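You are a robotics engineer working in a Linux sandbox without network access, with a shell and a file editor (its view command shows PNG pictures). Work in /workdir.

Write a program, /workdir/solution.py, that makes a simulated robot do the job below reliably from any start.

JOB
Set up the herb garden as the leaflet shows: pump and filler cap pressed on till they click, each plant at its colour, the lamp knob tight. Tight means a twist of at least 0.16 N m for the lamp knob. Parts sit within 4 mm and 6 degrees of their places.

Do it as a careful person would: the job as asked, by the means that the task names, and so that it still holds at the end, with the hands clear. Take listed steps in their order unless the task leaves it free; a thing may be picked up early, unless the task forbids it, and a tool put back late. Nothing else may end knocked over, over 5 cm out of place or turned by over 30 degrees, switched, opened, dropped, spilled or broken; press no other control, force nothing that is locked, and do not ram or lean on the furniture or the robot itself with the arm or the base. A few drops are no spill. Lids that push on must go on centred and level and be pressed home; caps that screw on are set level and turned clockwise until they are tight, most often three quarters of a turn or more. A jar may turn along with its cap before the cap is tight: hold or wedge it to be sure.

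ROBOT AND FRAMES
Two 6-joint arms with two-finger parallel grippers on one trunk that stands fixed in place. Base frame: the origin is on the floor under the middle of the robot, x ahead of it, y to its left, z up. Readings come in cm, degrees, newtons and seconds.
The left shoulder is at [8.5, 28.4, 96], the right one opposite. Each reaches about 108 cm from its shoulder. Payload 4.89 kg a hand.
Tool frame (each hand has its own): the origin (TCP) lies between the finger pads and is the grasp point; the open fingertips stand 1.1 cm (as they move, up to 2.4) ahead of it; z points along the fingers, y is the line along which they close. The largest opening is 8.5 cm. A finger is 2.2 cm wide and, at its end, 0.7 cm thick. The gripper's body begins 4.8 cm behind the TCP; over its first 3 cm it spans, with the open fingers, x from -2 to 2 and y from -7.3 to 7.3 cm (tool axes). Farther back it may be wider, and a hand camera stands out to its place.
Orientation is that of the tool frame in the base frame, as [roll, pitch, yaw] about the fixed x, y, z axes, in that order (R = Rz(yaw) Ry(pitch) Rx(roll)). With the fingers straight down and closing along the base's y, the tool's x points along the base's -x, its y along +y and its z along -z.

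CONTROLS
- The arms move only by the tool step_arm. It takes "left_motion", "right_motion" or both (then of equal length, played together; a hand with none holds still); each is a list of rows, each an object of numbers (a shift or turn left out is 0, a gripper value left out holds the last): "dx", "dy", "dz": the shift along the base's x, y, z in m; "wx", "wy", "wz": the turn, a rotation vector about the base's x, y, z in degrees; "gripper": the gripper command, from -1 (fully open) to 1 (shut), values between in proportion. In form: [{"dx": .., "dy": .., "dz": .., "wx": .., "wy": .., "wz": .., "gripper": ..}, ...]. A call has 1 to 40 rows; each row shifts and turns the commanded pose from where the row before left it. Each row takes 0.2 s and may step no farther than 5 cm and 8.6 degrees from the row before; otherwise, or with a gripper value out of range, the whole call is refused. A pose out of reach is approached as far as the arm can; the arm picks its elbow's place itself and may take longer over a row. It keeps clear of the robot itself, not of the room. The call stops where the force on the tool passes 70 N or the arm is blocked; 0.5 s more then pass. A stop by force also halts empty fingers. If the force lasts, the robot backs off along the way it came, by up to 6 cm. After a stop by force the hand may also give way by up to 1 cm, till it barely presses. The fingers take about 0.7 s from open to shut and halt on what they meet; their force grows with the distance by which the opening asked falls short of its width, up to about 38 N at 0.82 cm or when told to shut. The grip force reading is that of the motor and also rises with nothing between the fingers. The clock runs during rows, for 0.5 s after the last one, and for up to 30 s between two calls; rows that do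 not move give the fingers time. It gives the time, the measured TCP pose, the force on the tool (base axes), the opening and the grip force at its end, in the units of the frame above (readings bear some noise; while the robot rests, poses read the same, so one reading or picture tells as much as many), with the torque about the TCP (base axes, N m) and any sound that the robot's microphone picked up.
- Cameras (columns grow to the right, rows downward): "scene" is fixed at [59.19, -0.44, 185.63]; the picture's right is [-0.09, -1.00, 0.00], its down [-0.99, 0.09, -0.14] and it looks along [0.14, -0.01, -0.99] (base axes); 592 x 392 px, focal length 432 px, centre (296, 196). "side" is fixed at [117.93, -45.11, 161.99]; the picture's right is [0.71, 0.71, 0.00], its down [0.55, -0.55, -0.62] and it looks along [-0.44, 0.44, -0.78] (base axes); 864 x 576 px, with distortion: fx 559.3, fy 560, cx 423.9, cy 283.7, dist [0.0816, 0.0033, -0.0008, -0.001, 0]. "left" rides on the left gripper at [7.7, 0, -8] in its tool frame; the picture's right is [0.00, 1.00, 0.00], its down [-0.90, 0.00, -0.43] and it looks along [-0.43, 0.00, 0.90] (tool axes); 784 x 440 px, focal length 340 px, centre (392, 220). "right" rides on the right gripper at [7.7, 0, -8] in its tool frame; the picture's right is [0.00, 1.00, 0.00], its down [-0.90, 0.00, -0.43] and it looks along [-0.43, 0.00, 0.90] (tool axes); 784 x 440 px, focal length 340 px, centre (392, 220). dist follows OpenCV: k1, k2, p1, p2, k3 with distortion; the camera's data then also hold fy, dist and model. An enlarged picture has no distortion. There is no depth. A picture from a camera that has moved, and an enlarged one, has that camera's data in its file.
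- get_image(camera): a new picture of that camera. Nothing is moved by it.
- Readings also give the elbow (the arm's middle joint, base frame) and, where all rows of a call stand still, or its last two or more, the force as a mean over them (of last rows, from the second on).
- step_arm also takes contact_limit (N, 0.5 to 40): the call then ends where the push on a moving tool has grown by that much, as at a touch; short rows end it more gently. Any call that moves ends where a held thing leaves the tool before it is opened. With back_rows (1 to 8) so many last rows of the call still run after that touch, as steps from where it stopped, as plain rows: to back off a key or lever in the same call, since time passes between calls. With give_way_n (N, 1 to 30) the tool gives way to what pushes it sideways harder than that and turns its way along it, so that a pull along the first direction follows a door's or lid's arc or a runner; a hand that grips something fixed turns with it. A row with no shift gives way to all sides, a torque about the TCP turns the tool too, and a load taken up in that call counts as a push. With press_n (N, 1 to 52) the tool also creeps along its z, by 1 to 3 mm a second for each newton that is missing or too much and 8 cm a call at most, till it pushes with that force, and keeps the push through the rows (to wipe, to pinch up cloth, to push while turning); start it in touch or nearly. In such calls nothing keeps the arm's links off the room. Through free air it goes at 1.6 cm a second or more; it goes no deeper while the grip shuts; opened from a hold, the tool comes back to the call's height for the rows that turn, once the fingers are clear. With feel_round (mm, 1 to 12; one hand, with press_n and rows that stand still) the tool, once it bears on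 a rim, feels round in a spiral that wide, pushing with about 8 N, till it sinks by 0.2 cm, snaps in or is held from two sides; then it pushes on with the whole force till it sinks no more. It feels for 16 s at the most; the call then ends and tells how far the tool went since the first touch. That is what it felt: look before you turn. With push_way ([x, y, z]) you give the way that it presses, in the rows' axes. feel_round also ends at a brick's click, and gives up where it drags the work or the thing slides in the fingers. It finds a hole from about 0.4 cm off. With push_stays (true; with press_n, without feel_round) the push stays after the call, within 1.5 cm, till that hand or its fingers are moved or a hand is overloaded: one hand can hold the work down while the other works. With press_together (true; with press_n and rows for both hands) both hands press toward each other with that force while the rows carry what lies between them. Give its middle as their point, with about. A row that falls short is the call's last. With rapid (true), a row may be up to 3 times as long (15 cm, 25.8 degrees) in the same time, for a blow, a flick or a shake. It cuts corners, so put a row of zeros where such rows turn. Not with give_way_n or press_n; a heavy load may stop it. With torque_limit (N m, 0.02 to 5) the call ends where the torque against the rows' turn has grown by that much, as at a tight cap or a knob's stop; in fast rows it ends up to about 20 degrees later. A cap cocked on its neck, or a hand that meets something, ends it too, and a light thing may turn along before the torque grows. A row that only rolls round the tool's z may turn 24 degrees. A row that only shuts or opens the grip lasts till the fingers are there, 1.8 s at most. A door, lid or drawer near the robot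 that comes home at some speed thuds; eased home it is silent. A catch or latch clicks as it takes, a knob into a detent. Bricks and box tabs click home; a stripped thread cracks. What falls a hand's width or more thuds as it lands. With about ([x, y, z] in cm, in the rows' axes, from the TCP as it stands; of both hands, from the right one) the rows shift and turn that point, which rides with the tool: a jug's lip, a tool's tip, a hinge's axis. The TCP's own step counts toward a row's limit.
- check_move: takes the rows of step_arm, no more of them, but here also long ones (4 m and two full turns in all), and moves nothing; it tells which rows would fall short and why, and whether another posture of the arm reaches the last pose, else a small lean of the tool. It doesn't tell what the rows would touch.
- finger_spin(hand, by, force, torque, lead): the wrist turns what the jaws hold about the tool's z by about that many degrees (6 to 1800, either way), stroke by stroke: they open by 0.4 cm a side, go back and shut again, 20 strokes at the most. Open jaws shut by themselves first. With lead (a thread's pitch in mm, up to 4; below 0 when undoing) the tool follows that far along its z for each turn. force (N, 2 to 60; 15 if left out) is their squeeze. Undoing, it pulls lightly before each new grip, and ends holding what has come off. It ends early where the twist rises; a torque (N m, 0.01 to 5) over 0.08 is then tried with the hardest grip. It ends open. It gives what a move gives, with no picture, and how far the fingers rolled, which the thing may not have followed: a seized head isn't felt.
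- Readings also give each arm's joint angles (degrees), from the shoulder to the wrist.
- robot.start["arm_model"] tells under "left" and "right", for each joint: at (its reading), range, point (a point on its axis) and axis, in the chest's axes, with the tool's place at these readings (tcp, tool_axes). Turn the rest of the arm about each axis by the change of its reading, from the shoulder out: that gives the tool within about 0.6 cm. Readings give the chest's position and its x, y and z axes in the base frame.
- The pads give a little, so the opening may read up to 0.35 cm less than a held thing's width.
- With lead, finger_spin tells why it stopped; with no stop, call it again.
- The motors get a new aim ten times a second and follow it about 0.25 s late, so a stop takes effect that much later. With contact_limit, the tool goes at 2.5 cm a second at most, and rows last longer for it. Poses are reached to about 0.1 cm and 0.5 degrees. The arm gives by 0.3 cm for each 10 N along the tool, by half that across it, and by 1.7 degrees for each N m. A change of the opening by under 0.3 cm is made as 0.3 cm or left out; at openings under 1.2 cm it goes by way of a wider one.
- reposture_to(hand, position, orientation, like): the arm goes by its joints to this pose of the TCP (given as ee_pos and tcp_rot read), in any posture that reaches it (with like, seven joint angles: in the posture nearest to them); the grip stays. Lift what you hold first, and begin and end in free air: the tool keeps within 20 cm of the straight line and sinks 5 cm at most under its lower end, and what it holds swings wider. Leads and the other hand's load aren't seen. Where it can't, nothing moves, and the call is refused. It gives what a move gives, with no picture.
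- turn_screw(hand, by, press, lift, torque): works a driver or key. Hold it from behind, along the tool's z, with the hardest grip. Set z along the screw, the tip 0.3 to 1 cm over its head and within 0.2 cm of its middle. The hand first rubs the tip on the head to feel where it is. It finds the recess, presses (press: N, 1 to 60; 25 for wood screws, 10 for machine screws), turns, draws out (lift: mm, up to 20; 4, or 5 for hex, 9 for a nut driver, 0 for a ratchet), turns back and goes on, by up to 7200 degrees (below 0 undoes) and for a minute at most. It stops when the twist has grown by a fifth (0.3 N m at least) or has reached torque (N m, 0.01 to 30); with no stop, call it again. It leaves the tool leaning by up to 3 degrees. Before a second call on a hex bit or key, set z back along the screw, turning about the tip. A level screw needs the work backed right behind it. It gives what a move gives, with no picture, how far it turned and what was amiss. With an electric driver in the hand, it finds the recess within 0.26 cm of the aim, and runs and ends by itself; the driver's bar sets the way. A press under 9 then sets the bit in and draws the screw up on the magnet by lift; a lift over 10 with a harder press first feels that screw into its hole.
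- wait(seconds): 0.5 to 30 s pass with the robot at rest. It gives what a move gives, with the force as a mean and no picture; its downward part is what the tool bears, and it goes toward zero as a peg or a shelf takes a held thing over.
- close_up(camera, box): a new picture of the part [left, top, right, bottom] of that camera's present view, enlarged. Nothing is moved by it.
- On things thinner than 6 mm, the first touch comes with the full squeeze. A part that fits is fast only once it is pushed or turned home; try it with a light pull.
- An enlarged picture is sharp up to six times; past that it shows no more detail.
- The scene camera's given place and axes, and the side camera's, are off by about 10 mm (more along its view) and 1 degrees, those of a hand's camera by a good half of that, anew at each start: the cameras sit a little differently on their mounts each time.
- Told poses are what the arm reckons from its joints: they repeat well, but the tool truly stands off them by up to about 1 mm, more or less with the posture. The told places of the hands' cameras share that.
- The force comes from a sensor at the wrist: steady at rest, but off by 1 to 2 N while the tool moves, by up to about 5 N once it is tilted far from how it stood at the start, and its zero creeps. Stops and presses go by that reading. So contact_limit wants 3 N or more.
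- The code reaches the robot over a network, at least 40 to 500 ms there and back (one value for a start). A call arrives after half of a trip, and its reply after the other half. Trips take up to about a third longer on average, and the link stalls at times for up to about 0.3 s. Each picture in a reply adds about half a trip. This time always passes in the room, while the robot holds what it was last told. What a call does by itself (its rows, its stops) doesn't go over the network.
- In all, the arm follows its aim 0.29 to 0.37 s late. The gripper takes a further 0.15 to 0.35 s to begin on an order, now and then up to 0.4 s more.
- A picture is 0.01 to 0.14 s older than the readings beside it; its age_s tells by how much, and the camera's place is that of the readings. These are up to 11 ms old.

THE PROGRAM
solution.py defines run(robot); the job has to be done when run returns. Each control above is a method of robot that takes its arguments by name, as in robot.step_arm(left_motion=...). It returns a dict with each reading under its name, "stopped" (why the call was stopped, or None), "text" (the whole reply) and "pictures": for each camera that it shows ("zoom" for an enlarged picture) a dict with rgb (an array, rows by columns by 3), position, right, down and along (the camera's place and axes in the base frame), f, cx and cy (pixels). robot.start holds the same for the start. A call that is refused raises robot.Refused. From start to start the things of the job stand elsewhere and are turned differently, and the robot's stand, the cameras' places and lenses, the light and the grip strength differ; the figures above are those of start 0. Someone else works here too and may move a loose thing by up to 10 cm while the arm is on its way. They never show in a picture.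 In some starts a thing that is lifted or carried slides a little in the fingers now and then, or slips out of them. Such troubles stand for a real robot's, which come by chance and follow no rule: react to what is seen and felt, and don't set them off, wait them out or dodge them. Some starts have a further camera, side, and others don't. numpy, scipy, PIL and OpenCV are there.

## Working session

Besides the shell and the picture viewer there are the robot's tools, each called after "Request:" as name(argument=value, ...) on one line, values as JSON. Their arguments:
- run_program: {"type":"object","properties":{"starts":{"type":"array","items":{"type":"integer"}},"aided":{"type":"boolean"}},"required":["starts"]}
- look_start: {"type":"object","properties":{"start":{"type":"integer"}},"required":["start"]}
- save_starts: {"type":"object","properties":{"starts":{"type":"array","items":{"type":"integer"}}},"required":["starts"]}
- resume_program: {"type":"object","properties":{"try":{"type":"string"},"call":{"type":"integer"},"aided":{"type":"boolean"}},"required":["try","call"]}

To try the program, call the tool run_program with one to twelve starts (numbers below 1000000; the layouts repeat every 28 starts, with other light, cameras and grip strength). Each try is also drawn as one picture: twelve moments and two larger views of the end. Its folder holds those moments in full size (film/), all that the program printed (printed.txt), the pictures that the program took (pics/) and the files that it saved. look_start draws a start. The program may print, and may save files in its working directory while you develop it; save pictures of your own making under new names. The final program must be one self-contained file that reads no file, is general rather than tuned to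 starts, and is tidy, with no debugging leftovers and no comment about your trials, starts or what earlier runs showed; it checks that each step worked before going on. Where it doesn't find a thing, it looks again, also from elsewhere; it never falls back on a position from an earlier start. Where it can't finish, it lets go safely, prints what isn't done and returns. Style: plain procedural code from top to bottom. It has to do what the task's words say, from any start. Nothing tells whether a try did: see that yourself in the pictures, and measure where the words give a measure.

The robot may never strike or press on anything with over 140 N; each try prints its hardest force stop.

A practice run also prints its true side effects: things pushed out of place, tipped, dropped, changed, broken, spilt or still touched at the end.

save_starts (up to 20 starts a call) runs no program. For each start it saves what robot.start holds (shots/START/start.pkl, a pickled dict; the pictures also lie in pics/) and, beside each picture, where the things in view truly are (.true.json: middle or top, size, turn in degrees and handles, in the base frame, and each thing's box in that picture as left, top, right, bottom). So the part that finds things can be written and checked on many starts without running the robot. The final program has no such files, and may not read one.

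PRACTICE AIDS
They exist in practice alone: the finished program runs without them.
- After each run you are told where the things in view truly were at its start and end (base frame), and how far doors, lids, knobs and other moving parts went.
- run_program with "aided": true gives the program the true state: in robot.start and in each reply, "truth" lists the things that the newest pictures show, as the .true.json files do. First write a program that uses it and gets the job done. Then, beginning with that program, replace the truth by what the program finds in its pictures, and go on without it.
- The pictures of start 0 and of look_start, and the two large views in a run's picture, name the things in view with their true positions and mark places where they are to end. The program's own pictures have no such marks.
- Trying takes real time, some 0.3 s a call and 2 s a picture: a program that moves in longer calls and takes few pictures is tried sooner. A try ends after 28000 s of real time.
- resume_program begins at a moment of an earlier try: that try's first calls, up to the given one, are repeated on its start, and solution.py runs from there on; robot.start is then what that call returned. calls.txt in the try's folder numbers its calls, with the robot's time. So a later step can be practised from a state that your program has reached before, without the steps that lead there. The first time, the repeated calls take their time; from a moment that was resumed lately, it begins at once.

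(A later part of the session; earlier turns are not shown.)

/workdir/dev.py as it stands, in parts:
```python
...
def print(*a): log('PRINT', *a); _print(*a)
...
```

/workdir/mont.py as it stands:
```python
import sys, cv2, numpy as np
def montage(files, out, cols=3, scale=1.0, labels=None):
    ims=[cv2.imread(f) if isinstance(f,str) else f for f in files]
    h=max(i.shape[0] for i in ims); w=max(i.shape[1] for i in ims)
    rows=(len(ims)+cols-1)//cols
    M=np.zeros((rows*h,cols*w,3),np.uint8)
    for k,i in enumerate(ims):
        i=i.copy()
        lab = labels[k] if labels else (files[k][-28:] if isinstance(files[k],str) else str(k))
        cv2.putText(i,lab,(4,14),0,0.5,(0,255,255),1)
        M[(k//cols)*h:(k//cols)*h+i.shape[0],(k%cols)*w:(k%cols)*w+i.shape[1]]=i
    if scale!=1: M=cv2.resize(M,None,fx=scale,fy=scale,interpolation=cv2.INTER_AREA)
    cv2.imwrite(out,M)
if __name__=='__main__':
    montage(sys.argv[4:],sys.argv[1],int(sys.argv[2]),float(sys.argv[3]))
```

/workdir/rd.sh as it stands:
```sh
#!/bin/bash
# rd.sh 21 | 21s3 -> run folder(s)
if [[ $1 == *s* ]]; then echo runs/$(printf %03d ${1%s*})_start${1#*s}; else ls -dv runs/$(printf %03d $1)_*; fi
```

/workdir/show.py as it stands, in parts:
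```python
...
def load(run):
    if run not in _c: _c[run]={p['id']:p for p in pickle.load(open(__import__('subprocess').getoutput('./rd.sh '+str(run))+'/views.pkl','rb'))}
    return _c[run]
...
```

```bash
cd /workdir && sed -n 560,1119p solution.py
```

```text
    middle = last - WRIST_LINK * link / np.linalg.norm(link)
    return arm_base(hand) + np.array([last, middle, middle - across * (last @ across)])


def wall_room(forearm):
    """How much farther the forearm's end may move toward the wall that runs along the table's right side."""
    return forearm[1] - table.get("right", -np.inf) - 3.0


def slack(hand, pose):
    """How far the arm is in this pose from the nearest of its limits: its stretch, the wall, the wrist's turn."""
    forearm = wrist_joints(hand, pose)[2]
    stretch = np.linalg.norm(forearm - arm_base(hand))
    return min(UPPER_AND_FOREARM - stretch, wall_room(forearm), 140 - abs(heading(pose)))


def arm_balls(hand, pose):
    """Balls that fill the wrist and the forearm, in the base frame."""
    last, middle, forearm = wrist_joints(hand, pose)
    centres = np.r_[np.linspace(last, 1.3 * middle - 0.3 * last, 4), np.linspace(middle, forearm, 4),
                    np.linspace(forearm, 0.6 * forearm + 0.4 * arm_base(hand), 8)]
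    return np.c_[centres, np.full(len(centres), 4.3)]


def hand_balls(opening):
    """Balls that fill the hand at this opening: x, y, z in the tool frame, and the radius."""
    half, tip = opening / 2, fingertip(opening)
    one_side = [(x, half + 0.36, tip - 0.36, 0.36) for x in (-0.74, 0, 0.74)]
    one_side += [(x, half + 0.63, tip - z, 0.63) for x in (-0.5, 0.5) for z in (1.2, 2.1, 3.0, 3.9)]
    one_side += [(x, half + 1.1, tip - 4.6, 0.9) for x in (-0.7, 0.7)]
    one_side += [(0, half + 2.5, tip - 5.2, 1.0), (0, half / 2 + 4.5, tip / 2 - 6.4, 1.1), (0, 6.2, -7.8, 1.3),
                 (0, 1, -7, 2.1), (0, 2.5, -8.5, 2.1), (8.2, 1.1, -9.8, 1.8), (8.2, 3.3, -9.8, 1.8)]
    middle = [(-4.3, 0, -10.3, 2.3)] + [(0, 0, z, 4.2) for z in (-12, -16, -20, -24)]
    return np.r_[one_side, np.multiply(one_side, (1, -1, 1, 1)), middle]


def part_balls(name, pose):
    points = outline(name, pose)
    return np.c_[points, np.zeros(len(points))]


def clearance(hand, poses, balls, names, floor=-np.inf):
    """For each pose, the least gap from the balls that ride with it, and from the hand's arm, to those of the things'
    solids that stand above the floor. It is negative where the balls cut into the floor."""
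    balls = np.array([np.r_[np.c_[carry(pose, balls[:, :3]), balls[:, 3]], arm_balls(hand, pose) if hand else balls[:0]]
                      for pose in poses])
    centres, radii = balls[..., :3], balls[..., 3]
    gaps = np.full(centres.shape[:2], 50.0)
    for name in names:
        local = (centres - things[name][:3, 3]) @ things[name][:3, :3]
        for x, y, hx, hy, radius, foot, top in SOLIDS[kind(name)]:
            if things[name][2] @ (x, y, top, 1) > floor + 0.15:
                beyond = np.maximum(np.abs(local - (x, y, (foot + top) / 2)) - (hx, hy, (top - foot) / 2), 0)
                aside = np.maximum(np.hypot(beyond[..., 0], beyond[..., 1]) - radius, 0)
                gaps = np.minimum(gaps, np.hypot(aside, beyond[..., 2]) - 0.01)
    above = (centres[..., 2] - radii).min(axis=1) - floor
    return np.where(above < 0, above, (gaps - radii).min(axis=1))


def raised(hand, pose, height):
    """The pose brought up to this height, and as much off the wall and nearer to the arm's base as that needs."""
    pose = shifted(pose, max(height - pose[2, 3], 0) * Z + max(0.4 - wall_room(wrist_joints(hand, pose)[2]), 0) * Y)
    inward = (arm_base(hand) * (1, 0.6, 1) - pose[:3, 3]) * (1, 1, 0)
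    for _ in range(20):
        if slack(hand, pose) < 0.3:
            pose = shifted(pose, inward / np.linalg.norm(inward))
    return pose


def stride_of(hand):
    return 3.5 if hand in held else 4.5


def route(hand, goal):
    """The lowest way, if any, over the things to the goal that leaves room for the hand and what it holds."""
    start, balls = tool(hand), hand_balls(now[hand + "_width"])
    if hand in held:
        balls = np.r_[balls, part_balls(held[hand]["name"], held[hand]["grip"])]
    ends = np.minimum(clearance(hand, [start, goal], balls, things) - 0.3, 1.0)
    margin = 1.5 if distance(start, goal) > 3 or abs(heading(goal) - heading(start)) > 20 else ends.min()
    for height in min(start[2, 3], goal[2, 3]) + np.arange(0, 40, 1.5):
        across = between(raised(hand, start, height), [raised(hand, goal, height)], stride_of(hand) - 0.1, 7.9)
        across = [raised(hand, pose, 0) for pose in across]
        legs = [(start, across[:1], ends[0]), (across[0], across[1:], margin), (across[-1], [goal], ends[1])]
        if all(clearance(hand, between(first, onward, 1.2, 6), balls, things, TABLE_HEIGHT).min() >= need
               for first, onward, need in legs):
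            stops = [pose for before, pose in zip([start] + across, across) if not np.allclose(before, pose)]
            return stops + [shifted(goal, 0.3 * Z), goal]
    return None


def go_over(hand, goal, rest):
    stops = route(hand, goal)
    if not stops:
        raise Trouble(f"there is no free way for the {hand} arm")
    if move(hand, stops, stride_of(hand), rest=rest)["stopped"] or distance(tool(hand), goal) > 1.0:
        raise Trouble(f"the {hand} arm did not get where it was sent")


def park(hand):
    """Take the hand out of the other one's way and out of the scene camera's view of the table."""
    place = pointing(arm_base(hand) * (1, 0.75, 1) + (37, 0, 8), 0, 0)
    if distance(tool(hand), place) > 1.5:
        go_over(hand, place, 0)


def travel(hand, goal, rest=2):
    """Only one hand works at a time: the other one is parked first."""
    park(OTHER[hand])
    now["hand"] = hand
    go_over(hand, goal, rest)


# ---------------------------------------------------------------- finding things

ON_THE_TABLE = ["deck", "tank", "basket rack", "plant rack", "block", "lamp", "leaflet", "cap", "pump", "knob",
                "dome 1", "dome 2"]
TOPS = {"basket rack": BASKET_RACK_TOP, "plant rack": PLANT_RACK_TOP, "deck": DECK_TOP, "tank": 0.3, "lamp": 1.4}
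LEAST_SCORES = {"dome": 0.7, "tank": 0.3, "leaflet": 0.55, "post": np.inf}
LEAST_SHARES = {"post": 0.55, "basil": np.inf}


def riders(name):
    """All that stands on or in this thing."""
    return [rider for other in stands_on if stands_on[other] == name for rider in [other] + riders(other)]


def carriers(name):
    """The things under this one, from the lowest up, and the thing itself."""
    return (carriers(stands_on[name]) if name in stands_on else []) + [name]


def others_than(name):
    return [other for other in things if name not in carriers(other)]


def relocate(name, pose):
    change = pose @ inverse(things[name])
    for other in [name] + riders(name):
        things[other] = change @ things[other]


def put_on(name, carrier, pose, depth):
    """Note that the thing stands at this pose, so deep in the carrier or, with none, on the table."""
    things[name], stands_on[name], sunk[name] = pose, carrier, depth
    if not carrier:
        del stands_on[name]


def floor_of(name):
    """The height of the surface round the thing."""
    return things[name][2, 3] + sunk.get(name, 0)


def resting(name, spot):
    """The poses in which a part may rest on this spot, upright or fallen over."""
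    return [frame(spot + height * Z, tilt * Y) @ frame(turn=roll * Z)
            for tilt, roll, height in [(0, 0, 0)] + RESTS.get(kind(name), [])]


def middle_of(name, pose):
    return outline(name, pose).mean(axis=0)


def spins(name, pose, limit=180):
    """The pose, turned to all the yaws within the limit that make a difference for this thing."""
    limit = min(limit, 180 if 40 < tilt_of(pose) < 140 else PERIODS.get(kind(name), 0) / 2)
    pivot = middle_of(name, pose) if fallen(pose) else pose[:3, 3]
    return [turned(pose, yaw * Z, pivot) for yaw in np.linspace(-limit, limit, 2 * int(np.ceil(limit / 5)) + 1)]


def ground_of(name):
    return None if name in stands_on or name == "deck" else "wood"


def in_sight(view, name):
    """The share of the thing that lies in the free part of the view."""
    pixels = project(view, outline(name, things[name])).astype(np.float32)
    return cv2.remap(view["free"], pixels[None], None, cv2.INTER_NEAREST).mean()


def view_of(view, name, everything=False):
    """The view without what may hide the thing or be taken for it, or without everything else that is known."""
    def away(other):
        return np.hypot(*(things[other][:3, 3] - eye(view))[:2])

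    others = [other for other in things if other not in carriers(name) and things[other][2, 3] + 6 > floor_of(name)]
    return without(view, [other for other in others if everything or other in riders(name) or away(other) < away(name)])


def locate(view, name, reach=3.5):
    """Look for the thing within reach of where it was. If the view shows it, note its place."""
    look, floor, before, clear = LOOKS[kind(name)], floor_of(name), things[name], view_of(view, name)
    turns = [Z] * (kind(name) in PERIODS and name != "post" or fallen(before))
    if name == "lamp" and name in stands_on:
        turns.append(before[:3, 1])
    pose, share = fit([clear], look, before, [X, Y], turns, floor)
    # The lamp's slots fit about as well one slot aside, so a loose lamp is always searched for by its whole shape.
    loose_lamp = name == "lamp" and name not in stands_on
    if loose_lamp or share < (0.6 if fallen(before) else LEAST_SHARES.get(kind(name), 0.8)):
        poses = spins(name, before, 180 if reach > 5 or kind(name) == "basil" and not fallen(before) else 10)
        score, pose = search(view_of(view, name, reach > 5), look, poses, (reach, reach), floor, ground_of(name))[0]
        pose, share = fit([clear], look, pose, [X, Y], turns, floor)
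        if share < (0.7 if score < LEAST_SCORES.get(kind(name), 0.35) else 0.3 * (view["camera"] in mounts)):
            return False
    relocate(name, pose)
    return True


def look_around(hand):
    """Take a picture and bring up to date the places of the things on the table that it shows well."""
    view = picture(hand)
    for name in list(things):
        if name not in stands_on and name != "leaflet" and not fallen(things[name]):
            if distance(things[name], tool(hand)) < 45 and in_sight(view, name) > 0.8 and not locate(view, name):
                locate(view, name, 13)
    return view


def look_at(hand, point, length, yaw=0):
    """Bring the hand's camera over the point: leaned, turned less or farther off where reach and room demand it."""
    for more, share, lean, turn in itertools.product((0, 8, 16), (1, 0.6, 0.3), range(0, 50, 5), (0, 20, 40)):
        pose = viewpoint(point, length + more, share * yaw + turn * SIDES[hand], lean)
        if slack(hand, pose) > 0.5 and clearance(hand, [pose], hand_balls(now[hand + "_width"]), things)[0] > 2:
            if route(hand, pose):
                return travel(hand, pose)
    raise Trouble(f"the {hand} camera cannot be brought over the place")


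def lookouts():
    """Views of the table from one place after another: first the scene camera's, then those of the hands."""
    for hand in SIDES:
        park(hand)
    yield picture("scene")
    for hand in SIDES:
        for x, y in ((72, 10), (72, 35), (90, 35), (90, 10)):
            look_at(hand, np.array([x, SIDES[hand] * y, TABLE_HEIGHT]), 40)
            yield picture(hand)


def search_table(view, name, rests=1):
    """The place on the table, if any, where the view shows the thing best, in the first so many ways of resting."""
    look = LOOKS["full rack" if name == "basket rack" and name not in things else kind(name)]
    view, found = without(view, others_than(name)), []
    for pose in resting(name, np.array([105 if name == "leaflet" else 90, 0, TABLE_HEIGHT]))[:rests]:
        poses = spins(name, pose, 20 if name == "leaflet" else 180)
        found += search(view, look, poses, (35, 60), TABLE_HEIGHT, None if name == "deck" else "wood", count=3)
    found = [(score, pose) for score, pose in found if pose[0, 3] > table["front"] - 3]
    score, pose = max(found, key=lambda entry: entry[0], default=(0, None))
    return pose if score > min(LEAST_SCORES.get(kind(name), 0.35), 0.7) else None


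def find(hand, name, view):
    """Find the thing in this view, or else from farther off and from other sides, or else all over the table."""
    loose = name not in stands_on and not fallen(things[name])
    if locate(view, name) or loose and locate(view, name, 13):
        return view
    for yaw in (0, 50, -50):
        look_at(hand, middle_of(name, things[name]), 32, yaw)
        view = picture(hand)
        if locate(view, name) or loose and locate(view, name, 15):
            return view
    if kind(name) in RESTS:
        raise Lost("it is not where it was")
    for view in lookouts():
        pose = search_table(view, name)
        if pose is not None:
            look_at(hand, pose[:3, 3], 35)
            relocate(name, shifted(things[name], (pose - things[name])[:3, 3] * (1, 1, 0)))
            view = picture(hand)
            if locate(view, name, 15):
                return view
    raise Trouble(f"the {name} was not found")


def support_at(point):
    """The highest thing on whose top a part may lie at this point, or None for the table."""
    for name in sorted(set(TOPS) & set(things), key=lambda name: -things[name][2, 3] - TOPS[name]):
        local, body = carry(inverse(things[name]), point)[:2], outline(name, np.eye(4))[:, :2]
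        if np.all(local > body.min(axis=0)) and np.all(local < body.max(axis=0)):
            return name
    return None


def refined(views, name, pose):
    """The pose fitted to the views, first as it rests and then freely, each time with how well it then agrees."""
    look, floor, buried = LOOKS[kind(name)], floor_of(name), max(sunk[name], 0)
    things[name] = pose
    views = [view_of(view, name) for view in views]
    for shifts, turns, handicap in (([X, Y], [Z], 0.0), ([X, Y, Z], [X, Y, Z], 0.2)):
        pose, share = fit(views, look, pose, shifts, turns, floor, 0.8, middle_of(name, pose))
        if -1 < outline(name, pose)[:, 2].min() - floor + buried < 1.5 + buried:
            scores = sorted(search(view, look, [pose], (0, 0), floor)[0][0] for view in views)
            # A cap has the same outline either way up, so the rim inside it counts for more.
            bonus = 0.35 * (name == "cap" and tilt_of(pose) > 135)
            yield share + np.mean(scores[1:]) + bonus - handicap, pose


def guesses(views, name, spot, homes):
    """The ways in which a part may lie near the spot, fitted to the views: each a merit, carrier, pose and depth."""
    look, options = LOOKS[kind(name)], [(*home, True) for home in homes]
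    for support in {support_at(point) for radius in (0, 5, 10, 15) for point in spot + disc(radius, 0)} - {name}:
        level = things[support][2, 3] + TOPS[support] if support else TABLE_HEIGHT
        options += [(support, pose, level - pose[2, 3], False) for pose in resting(name, np.r_[spot[:2], level])]
    for carrier, start, depth, at_home in options:
        put_on(name, carrier, shifted(start, (spot - middle_of(name, start)) * (1, 1, 0)), depth)
        floor, poses = floor_of(name), spins(name, things[name])
        found = [entry for view in views
                 for entry in search(view_of(view, name, True), look, poses, (14, 14), floor, count=2)]
        under = [support_at(middle_of(name, pose)) for _, pose in found]
        found = [entry for entry, support in zip(found, under) if support == carrier or at_home and support]
        for rough in [pose for _, pose in sorted(found, key=lambda entry: -entry[0])[:3]] + [start] * at_home:
            yield from ((merit, carrier, pose, floor - pose[2, 3]) for merit, pose in refined(views, name, rough))


def find_fallen(hand, name, spot, homes):
    """Look for a part near the spot: in one of its homes, or on the table or on top of something, any way up."""
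    views = []
    for yaw in (-95, 0, 95):
        look_at(hand, spot + 3 * Z, 30, yaw)
        views.append(look_around(hand))
    merit, *place = max(guesses(views, name, spot, homes), key=lambda entry: entry[0], default=(0, *homes[0]))
    put_on(name, *place)
    now["just found"] = name if merit > 0.95 else None
    return merit > 0.95


def measure_table(view):
    """Find the table's front and its right side roughly. The side is taken a little too near, for the wall's sake."""
    corner = np.array([40, -90, TABLE_HEIGHT])
    rgb, valid = top_view(view, corner, (200, 360), 2)
    wood = cv2.morphologyEx((likeness(rgb, "wood") * valid > 0.5).astype(np.uint8), cv2.MORPH_OPEN, np.ones((5, 5)))
    _, labels, stats, _ = cv2.connectedComponentsWithStats(wood)
    top = labels == 1 + np.argmax(stats[1:, cv2.CC_STAT_AREA])
    rows, columns = top[top.any(axis=1)], top.T[top.any(axis=0)]
    table["front"] = corner[0] + np.percentile(np.argmax(columns, axis=1), 25) / 2
    table["right"] = corner[1] + np.percentile(np.argmax(rows, axis=1), 40) / 2 + 3


def measure_side(view):
    """Measure the table's right side closely, if this view of a hand's camera shows it."""
    corner = np.array([table["front"], table["right"] - 12, TABLE_HEIGHT])
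    rgb, valid = top_view(view, corner, (200, 64), 4)
    wood = likeness(rgb, "wood")[valid.all(axis=1)] > 0.5
    if len(wood) > 20 and wood[:, 0].mean() < 0.5 < wood[:, -1].mean():
        table["right"] = corner[1] + np.argmax(wood.mean(axis=0) > 0.5) / 4


def calibrate(hand):
    """Find how the hand's camera sits on its mount, from views of the deck's rings from several sides."""
    for _ in range(3):
        look_at(hand, things["deck"][:3, 3], 38)
        views = [picture(hand)]
        find(hand, "deck", views[0])
        for yaw, lean, length in [(30, 20, 34), (80, 0, 32), (120, -10, 32), (0, -10, 28), (-40, 0, 30)]:
            pose = viewpoint(things["deck"][:3, 3], length, -SIDES[hand] * yaw, lean)
            if slack(hand, pose) > 0.5 and clearance(hand, [pose], hand_balls(now[hand + "_width"]), things)[0] > 3:
                travel(hand, pose)
                views.append(picture(hand))
        pose, share = fit(views, LOOKS["deck"], things["deck"], [X, Y, Z], [Z], leeway=1.2, with_mount=True)
        if share > 0.9:
            levels[hand] = pose[2, 3] - TABLE_HEIGHT
            things["deck"] = shifted(pose, -levels[hand] * Z)
            return
        del mounts[hand]
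    raise Trouble(f"the {hand} camera could not be calibrated")


def name_plants(hand):
    """Tell the plants in the rack apart by the colour of what grows on their plugs."""
    amounts = np.zeros((len(RACK_HOLES), 2))
    for yaw in (-25, 25):
        look_at(hand, things["plant rack"][:3, 3] + 6 * Z, 28, yaw)
        view = picture(hand)
        find(hand, "plant rack", view)
        for hole, (x, y) in enumerate(RACK_HOLES):
            crown = np.zeros_like(view["free"])
            fill(crown, project(view, carry(things["plant rack"], disc(1.5, 7.5, 9.5, x=x, y=y))))
            amounts[hole] += [likeness(view["rgb"], colour)[crown > 0].mean() for colour in ("purple", "green")]
    amounts = np.sqrt(amounts / amounts.max(axis=0))
    costs = np.c_[-amounts, np.zeros(len(amounts))].repeat(2, axis=1)
    for hole, index in zip(*linear_sum_assignment(costs)):
        name = f"{('basil', 'rosemary', 'seed plug')[index // 2]} {index % 2 + 1}"
        pose = things["plant rack"] @ frame((*RACK_HOLES[hole], HOLDER_FLOOR))
        put_on(name, "plant rack", pose, PLANT_RACK_TOP - HOLDER_FLOOR)
    for name in riders("plant rack"):
        locate(view, name, 1)


def survey():
    """Find all the parts, first roughly with the scene camera, then with the hands' cameras."""
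    for hand in SIDES:
        move(hand, [shifted(tool(hand), max(104 - tool(hand)[2, 3], 0) * Z)])
    for view in lookouts():
        if not table:
            measure_table(view)
        for name in ON_THE_TABLE:
            pose = None if name in things else search_table(view, name)
            if pose is not None:
                things[name] = pose
        if len(things) == len(ON_THE_TABLE):
            break
    else:
        raise Trouble("not found: " + ", ".join(name for name in ON_THE_TABLE if name not in things))
    for number, (x, y) in enumerate(RACK_HOLES, 1):
        pose = things["basket rack"] @ frame((x, y, BASKET_RACK_TOP - FLANGE))
        put_on(f"basket {number}", "basket rack", pose, FLANGE)
    put_on("post", "block", things["block"] @ frame(HOLDER_FLOOR * Z), BLOCK_TOP - HOLDER_FLOOR)
    rough = dict(things)
    for hand in SIDES:
        calibrate(hand)
        for name in ["basket rack"] if hand == "left" else ["lamp", "cap", "tank"]:
            look_at(hand, things[name][:3, 3], 38)
            measure_side(look_around(hand))
        if hand == "left":
            name_plants(hand)
    drift = np.median([things[name][:3, 3] - rough[name][:3, 3] for name in ON_THE_TABLE if name != "leaflet"], axis=0)
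    things["leaflet"] = shifted(things["leaflet"], drift)
    table["front"] += drift[0]


# ---------------------------------------------------------------- handling parts

# How a part is gripped: where along its x; the yaws of the hand with the part's width there; the height of the
# fingertips on it; how far behind the tips the pads bear; the spare opening; and the hand's leans that will do.
GRIPS = {
    "pump": (0, {0: 3.6}, 1.3, 1.0, 1.4, (0, 5, 10, 15, 20, 25, 30)),
    "deck": (0, {-45: 2.9, -15: 2.9, 15: 2.9, 45: 2.9}, 0.8, 0.6, 1.6, (0, 4, 8, 12, 16, 20)),
    "cap": (0, {0: 3.65}, 0.2, 0.55, 1.4, (0, 5, 10, 15, 20, 25)),
    "basket": (0, {0: 3.6}, FLANGE + 0.15, 0.35, 1.0, (0, 5, 10)),
    "basil": (-0.1, dict.fromkeys(range(-60, 61, 15), 2.2), 4.55, 0.6, 2.4, (30, 24, 18)),
    "rosemary": (0, {0: 2.2}, 4.55, 0.6, 2.0, (0, 6, 12, 18, 24, 30)),
    "seed plug": (0, {0: 2.2}, 4.55, 0.6, 2.0, (0, 6, 12, 18, 24, 30)),
    "dome": (0, {0: 4.3}, 1.7, 1.0, 1.2, (0, 6, 12, 18, 24, 30)),
    "post": (0, {0: 2.0, 90: 1.4, -18: 2.0, 18: 2.0, 72: 1.4, 108: 1.4}, 13.0, 1.1, 2.4, range(25, 61, 5)),
    "lamp": (-3.2, {0: 2.6}, 0.25, 0.6, 2.0, (0, 5, 10, 15)),
    "knob": (0, {0: 2.75}, 0.3, 0.55, 1.4, (0, 6, 12, 18, 24, 30)),
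}
WIDE = ("deck", "lamp")
FASTENED = ("pump", "cap", "knob")

# Where along its axis a part that has fallen over can be gripped.
HOLDS = {"pump": (2.0,), "cap": (0.35, 1.1), "basket": (4.35, 2.0), "basil": (4.5,), "rosemary": (4.5,),
         "seed plug": (4.5,), "dome": (1.7,), "post": (13.0,), "knob": (0.35, 1.05)}


def alike(pose, period):
    return [pose @ upright((0, 0, 0), yaw) for yaw in range(0, 360, period)]


def fitting(name, goal):
    """The poses in which the part sits in its place as well as in this one."""
    return alike(goal, PERIODS[name] if name in KEYED else 15)


def goal_on(carrier, place):
    return upright(things[carrier][:3, 3], yaw_of(things[carrier])) @ place


def best_of(hand, poses, balls, names, floor, rise):
    """The cost and the index of the best of these tool poses. The hand also needs room up to the rise above it."""
    costs = np.full(len(poses), np.inf)
    for index, pose in enumerate(poses):
        if pose[2, 2] > -0.4 or abs(pose[2, 1]) > 0.35 or abs(heading(pose)) > 140:
            continue
        ways = [pose, shifted(pose, rise / 2 * Z), shifted(pose, rise * Z), backed(pose, 2), backed(pose, 5)]
        spare = min(slack(hand, way) for way in (pose, ways[2], shifted(pose, pose[:3, 2] * (-6, -6, 0))))
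        gap = clearance(hand, ways, balls, names, floor).min() if spare > 0.2 else -1
        if gap > 0.05:
            costs[index] = 1.5 / min(gap, 2.0) + 0.5 / min(spare, 2.0) + abs(heading(pose)) / 200
            costs[index] += abs(heading(pose) - heading(tool(hand))) / 400 + 10 * abs(pose[2, 1])
    return costs.min(), int(np.argmin(costs))


def grips(name, goal):
    """The ways to grip a part that is to go to the goal: each a cost, the tool's pose in the part's frame, a width."""
    x, widths, height, bearing, _, leans = GRIPS[kind(name)]
    if name == "knob" and goal[2, 3] > TABLE_HEIGHT + SHOULDER:
        leans = (0,)
    elif fallen(things[name]):
        bearings = (0.9, 0.5, 0.15, -0.2) if name == "post" else (0.9, 0.5, 0.15)
        return [(2 * (0.9 - bearing) + abs(abs(lean) % 90 - 45) / 30 + rank,
                 backed(pointing(up * Z, yaw, lean), fingertip(width) - bearing), width)
                for lean in range(-165, 180, 15) for yaw, width in widths.items() if yaw % 90 == 0
                for rank, up in enumerate(HOLDS.get(kind(name), ())) for bearing in bearings]
    ups = [height + bearing * np.cos(np.radians(lean)) + 1.1 * np.sin(np.radians(lean)) for lean in leans]
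    # A post that is taken askew turns its block a little, so that is a last resort.
    return [(abs(lean - leans[0]) / 15 + abs(yaw) / 30 + 20 * (name == "post" and yaw % 90 > 0),
             backed(pointing((x, 0, up), yaw, lean), fingertip(width) - bearing), width)
            for lean, up in zip(leans, ups) for yaw, width in widths.items()]


def picks(hand, name, goal):
    """The grips with which the hand can take the part where it is: each a cost, grip, tool pose and width."""
    found, others = [], others_than(name)
    starts = alike(things[name], 45 if kind(name) == "basil" and fallen(things[name]) else PERIODS.get(kind(name), 15))
    for cost, grip, width in grips(name, goal):
        poses, balls = [pose @ grip for pose in starts], hand_balls(width + GRIPS[kind(name)][4])
        more, index = best_of(hand, poses, balls, others, floor_of(name), max(sunk.get(name, 0), 0) + 1.5)
        if more < np.inf:
            found.append((cost + more, grip, poses[index], width))
    return sorted(found, key=lambda entry: entry[0])


def choose_grip(hand, name, goal, depth, options=None):
    """The best of the picks, if any, with which the hand can bring the part to the goal: tool pose, width, opening."""
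    best, least = None, np.inf
    for cost, grip, pose, width in picks(hand, name, goal) if options is None else options:
        if cost + 1 < least:
            opening, places = width + GRIPS[kind(name)][4], [place @ grip for place in fitting(name, goal)]
            balls, floor = hand_balls(opening), goal[2, 3] + depth
            cost += best_of(hand, places, balls, others_than(name), floor, max(depth, 0) + 2)[0]
            if cost < least:
                best, least = (pose, width, opening), cost
    return best


def hands_for(name):
    """Both hands, first the one on the part's side."""
    return sorted(SIDES, key=lambda hand: -SIDES[hand] * things[name][1, 3])


def choose_hand(name, goal, depth):
    """A hand, if any, that can take the part and bring it to the goal."""
    return next((hand for hand in hands_for(name) if choose_grip(hand, name, goal, depth)), None)


def see(hand, name):
    """Take a picture and measure the thing and what it stands on. Gives how far it is from where it was thought."""
    before = things[name]
    view = look_around(hand)
    for other in carriers(name) if now.pop("just found", None) != name else []:
        view = find(hand, other, view)
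    return distance(before, things[name])


def take_hold(hand, name, goal, depth):
    """Look at the part from just above, go down to it and shut the fingers on it. Gives the grip and width."""
    settled = False
    for _ in range(5):
        choice = choose_grip(hand, name, goal, depth)
        if not choice:
            raise Trouble(f"the {hand} hand has no room or reach to grip the {name}")
        pose, width, opening = choice
        above = raised(hand, backed(pose, 8), 0)
        if settled and distance(tool(hand), above) < 3:
            break
        if abs(now[hand + "_width"] - opening) > 0.3:
            set_opening(hand, opening)
        travel(hand, above)
        settled = see(hand, name) < 1.5
    travel(hand, backed(pose, 5), rest=0)
    if move(hand, [pose], stride=0.3, rest=2, contact_limit=7)["stopped"]:
        raise Trouble(f"the fingers met something on their way down to the {name}")
    set_opening(hand, width - 0.45 if kind(name) == "dome" else 0)
    if abs(now[hand + "_width"] - width) > (1.3 if kind(name) == "basil" or fallen(things[name]) else 0.35):
        set_opening(hand, opening)
        raise Trouble(f"the fingers did not close on the {name}")
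    grip = inverse(tool(hand)) @ things[name]
    if name not in WIDE:
```

```bash
cd /workdir && python3 - <<'E'
from mont import montage
import json
d='runs/045_start65/pics/'
fs=[d+f'{n}_right.png' for n in (410,412,414,418,420,427,429,436,438,440,442,449,451,458,463,466,472)]
montage(fs[2:],'v/a.png',3,0.55,[f[-13:] for f in fs[2:]])
for f in fs:
    j=json.load(open(f[:-4]+'.json')); print(f[-13:],[round(x,1) for x in j['position']],[round(x,2) for x in j['along']])
E
```

```text
410_right.png [72.7, 8.7, 108.5] [0.64, 0.1, -0.76]
412_right.png [71.7, 8.3, 111.5] [0.64, 0.1, -0.76]
414_right.png [71.4, 7.9, 109.2] [0.59, 0.08, -0.8]
418_right.png [71.2, 7.6, 111.5] [0.59, 0.09, -0.8]
420_right.png [62.9, -19.7, 86.1] [0.59, -0.03, -0.8]
427_right.png [72.6, 8.6, 105.4] [0.64, 0.09, -0.76]
429_right.png [60.3, -19.8, 90.4] [0.65, -0.02, -0.76]
436_right.png [72.8, 8.6, 108.5] [0.64, 0.1, -0.76]
438_right.png [71.8, 8.2, 111.5] [0.64, 0.1, -0.76]
440_right.png [70.9, 7.8, 114.5] [0.64, 0.1, -0.76]
442_right.png [63.5, -19.7, 86.6] [0.55, -0.03, -0.83]
449_right.png [72.7, 8.7, 105.3] [0.64, 0.09, -0.76]
451_right.png [60.3, -19.7, 90.4] [0.65, -0.02, -0.76]
458_right.png [72.5, 8.6, 108.4] [0.64, 0.09, -0.76]
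463_right.png [70.4, 8.4, 112.0] [0.65, 0.09, -0.76]
466_right.png [88.2, -37.9, 92.9] [0.43, 0.01, -0.9]
472_right.png [60.9, -17.4, 87.2] [0.44, 0.0, -0.9]
```

View /workdir/v/a.png

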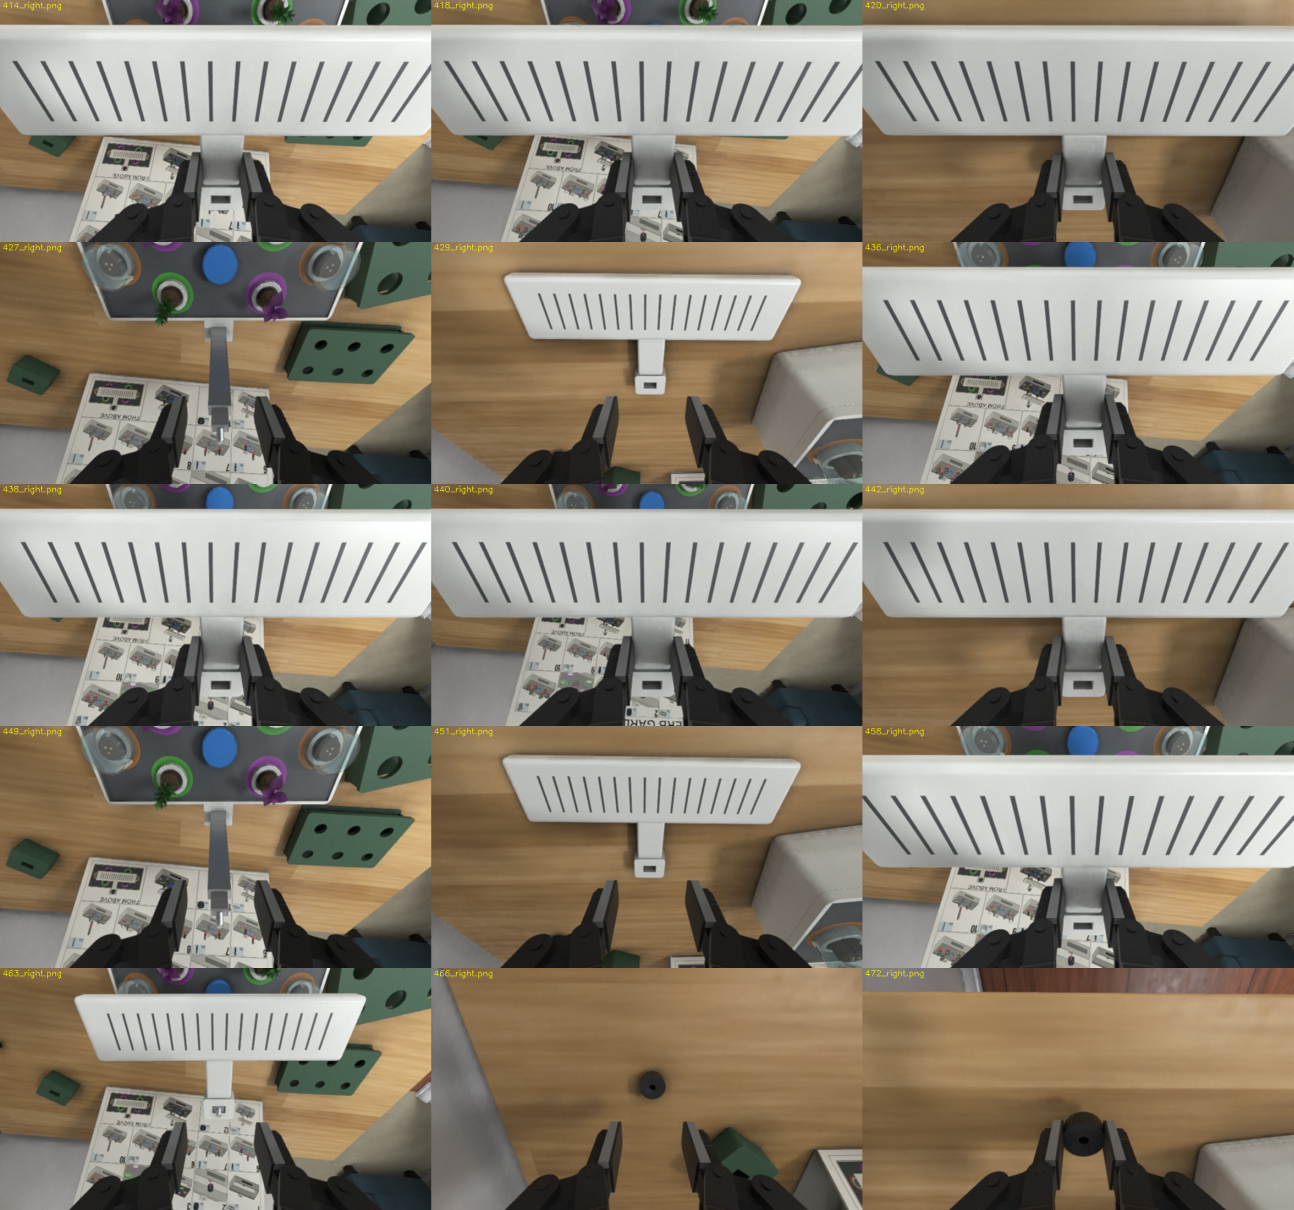

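```bash
cd /workdir && ls *.py | tr '\n' ' '; echo; grep -l "free_spot" *.py | tr '\n' ' '; echo; ls shots | tr '\n' ' '; echo; cat build.py; ls src
```

```text
build.py dev.py devlib.py e1.py e2.py e3.py e4.py e5.py e6.py e7.py e_keep.py ends.py exp_askew.py fake.py final_v1.py final_v2.py final_v3.py final_v4.py gs.py lint.py m1.py m2.py m3.py m4.py m5.py m6.py mont.py p.py plan0.py plan1.py qs.py show.py sol_dev23.py solution.py sub.py t1.py t10.py t11.py t12.py t13.py t14.py t15.py t16.py t17.py t18.py t19.py t2.py t20.py t21.py t22.py t23.py t24.py t25.py t26.py t27.py t28.py t29.py t3.py t30.py t31.py t32.py t33.py t4.py t5.py t6.py t7.py t8.py t9.py vis0.py x1.py x_post.py 
final_v1.py final_v2.py final_v3.py final_v4.py plan1.py sol_dev23.py solution.py 
0 1 10 11 12 13 2 3 4 5 6 7 8 9 
"""build.py [dev [last=N] [from=RUN:LABEL] [exp=file]]"""
import sys,glob,pickle,zlib,base64
src=''.join(open(f).read() for f in sorted(glob.glob('src/*.py')))
if len(sys.argv)>1:
    o=dict(a.split('=') for a in sys.argv[2:]); res=''
    if 'from' in o:
        run,label=o['from'].split(':'); d=__import__('subprocess').getoutput('./rd.sh '+run); s=pickle.load(open(d+'/saved.pkl','rb'))
        label=int(label) if label.isdigit() else label
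        n,state=s[label]; res=base64.b64encode(zlib.compress(pickle.dumps((int(o.get('step',label)) if 'step' in o else label,n,state,s['model'])))).decode(); print('resume',d,'call',n)
    src+=f"\nRESUME={res!r}\nLAST={o.get('last')}\nSKIP=[{o.get('skip','')}]\nDROPS={ {k.replace('_',' '):float(v) for k,v in (x.split(':') for x in o.get('drop','').split(',') if x)} }\n"+open('dev.py').read()+(open(o['exp']).read() if 'exp' in o else '')
open('solution.py','w').write(src); compile(src,'s','exec')
a_shapes.py
b_vision.py
c_motion.py
d_find.py
e_handle.py
f_steps.py
```

```bash
cd /workdir && sed -n 1,135p solution.py
```

```text
"""Set up the herb garden in the leaflet's order.

Lengths are in cm, angles in degrees, and a pose is a 4 x 4 matrix in the base frame. Each part has a model of its
shape and colours, with the origin at the middle of its foot. A part is found by sliding that model over a picture
and measured by fitting its outline to the picture's edges.
"""
import itertools

import cv2
import numpy as np
from scipy.optimize import least_squares, linear_sum_assignment
from scipy.spatial.transform import Rotation

X, Y, Z = np.eye(3)


class Trouble(Exception):
    """A step did not go as it should."""


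class Lost(Trouble):
    """A part left the fingers, or is not where it should be."""


# ---------------------------------------------------------------- geometry

def frame(position=(0, 0, 0), turn=(0, 0, 0)):
    """The pose at this position, turned by this rotation vector."""
    pose = np.eye(4)
    pose[:3, :3] = Rotation.from_rotvec(np.radians(turn)).as_matrix()
    pose[:3, 3] = position
    return pose


def upright(position, yaw=0.0):
    return frame(position, yaw * Z)


def shifted(pose, shift):
    return frame(shift) @ pose


def turned(pose, turn, pivot):
    return frame(pivot, turn) @ frame(-np.asarray(pivot)) @ pose


def carry(pose, points):
    return np.asarray(points, float) @ pose[:3, :3].T + pose[:3, 3]


def inverse(pose):
    return np.linalg.inv(pose)


def yaw_of(pose):
    return np.degrees(np.arctan2(pose[1, 0], pose[0, 0]))


def tilt_of(pose):
    return np.degrees(np.arccos(np.clip(pose[2, 2], -1, 1)))


def fallen(pose):
    return bool(tilt_of(pose) > 40)


def difference(start, goal):
    """The shift and the turn that lead from one pose to another."""
    turn = Rotation.from_matrix(goal[:3, :3] @ start[:3, :3].T).as_rotvec()
    return goal[:3, 3] - start[:3, 3], np.degrees(turn)


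def distance(pose, other):
    return np.linalg.norm(pose[:3, 3] - other[:3, 3])


def disc(radius, *heights, x=0.0, y=0.0):
    angle = np.radians(np.arange(0, 360, 7.5))
    return np.array([(x + radius * np.cos(a), y + radius * np.sin(a), z) for z in heights for a in angle])


def slab(depth, width, *heights, x=0.0, y=0.0, corner=0.0):
    """The outline of a box with rounded corners."""
    points = []
    for z in heights:
        for quarter, (sx, sy) in enumerate([(1, 1), (-1, 1), (-1, -1), (1, -1)]):
            for a in np.radians(90 * quarter + np.linspace(0, 90, 5 if corner else 1)):
                points.append((x + sx * (depth / 2 - corner) + corner * np.cos(a),
                               y + sy * (width / 2 - corner) + corner * np.sin(a), z))
    return np.array(points)


# ---------------------------------------------------------------- the parts

TABLE_HEIGHT = 74.0
TANK_TOP, SEAT_TOP, LEDGE = 8.3, 0.8, 7.4
SOCKET_X, SOCKET_FLOOR = 8.7, 4.3
DECK_TOP, NECK_TOP, CAP_FOOT = 0.6, 2.2, 1.0
FLANGE, BASKET_TOP, PLUG_TOP, PLUG_FOOT = 4.0, 4.8, 5.6, 0.4
SHOULDER, TENON_TOP, STUD_TOP = 17.37, 19.0, 20.15
HUB_TOP, KNOB_TOP = 1.8, 1.4
BASKET_RACK_TOP, PLANT_RACK_TOP, BLOCK_TOP, HOLDER_FLOOR = 4.44, 3.44, 3.52, 0.4
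RINGS = [((0, -11.5), "orange"), ((3.6, -5.8), "green"), ((-3.6, -5.8), "purple"),
         ((3.6, 5.8), "purple"), ((-3.6, 5.8), "green"), ((0, 11.5), "orange")]
RACK_HOLES = [(x, y) for y in (-6.2, 0, 6.2) for x in (-3.1, 3.1)]

CONTRAST = np.array([(0.33, 0.33, 0.33), (1.2, 0, -1.2), (-0.7, 1.4, -0.7)]).T

# A colour: its ranges of warmth, tint and brightness.
COLOURS = {
    "wood": ((0.13, 0.36), (-0.045, 0.08), (32, 260)),
    "white": ((-0.08, 0.08), (-0.07, 0.07), (88, 400)),
    "grey": ((-0.07, 0.06), (-0.07, 0.07), (36, 115)),
    "black": ((-0.10, 0.22), (-0.07, 0.06), (-50, 50)),
    "hollow": ((-0.10, 0.25), (-0.07, 0.07), (-50, 92)),
    "blue": ((-1, -0.13), (-0.25, 0.15), (10, 400)),
    "rack": ((-0.12, 0.08), (0.06, 0.28), (10, 120)),
    "green": ((-0.12, 0.2), (0.25, 1), (15, 400)),
    "purple": ((-0.15, 0.13), (-1, -0.14), (15, 400)),
    "orange": ((0.24, 1), (-0.2, -0.01), (40, 400)),
    "soil": ((0.07, 0.24), (-0.09, 0.03), (5, 115)),
    "glass": ((-0.04, 0.145), (-0.02, 0.1), (45, 170)),
    "metal": ((-0.04, 0.17), (-0.05, 0.05), (45, 400)),
}

# A look: convex pieces from the lowest to the highest, each with its colour and with what counts in a picture, its
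# area or its edge. After a slash comes what counts once the part has fallen over.
PLUG = [(np.r_[disc(0.74, 0), disc(1.0, 2.8), disc(1.1, PLUG_TOP)], "soil", "area edge")]
LEAF = np.array([(0.1, 0, -0.1), (0.45, 0.28, 0), (0.45, -0.28, 0), (1, 0, 0.1)])
LOOKS = {
    "leaflet": [(np.r_[slab(0, 42, 0.4), slab(0, 42, 10.4, x=5)], "white", "area edge"),
                (np.r_[slab(0, 44, 9.4, x=4.5), slab(0, 44, 28.5, x=14)], None, "")],
    "tank": [(slab(3.4, 3.95, 0, TANK_TOP, x=SOCKET_X), "white", "area"),
             (slab(14, 30, 0.1, TANK_TOP, corner=0.6), "white", "area edge"),
             (slab(1.47, 2.11, TANK_TOP, x=SOCKET_X), "hollow", "area edge"),
```

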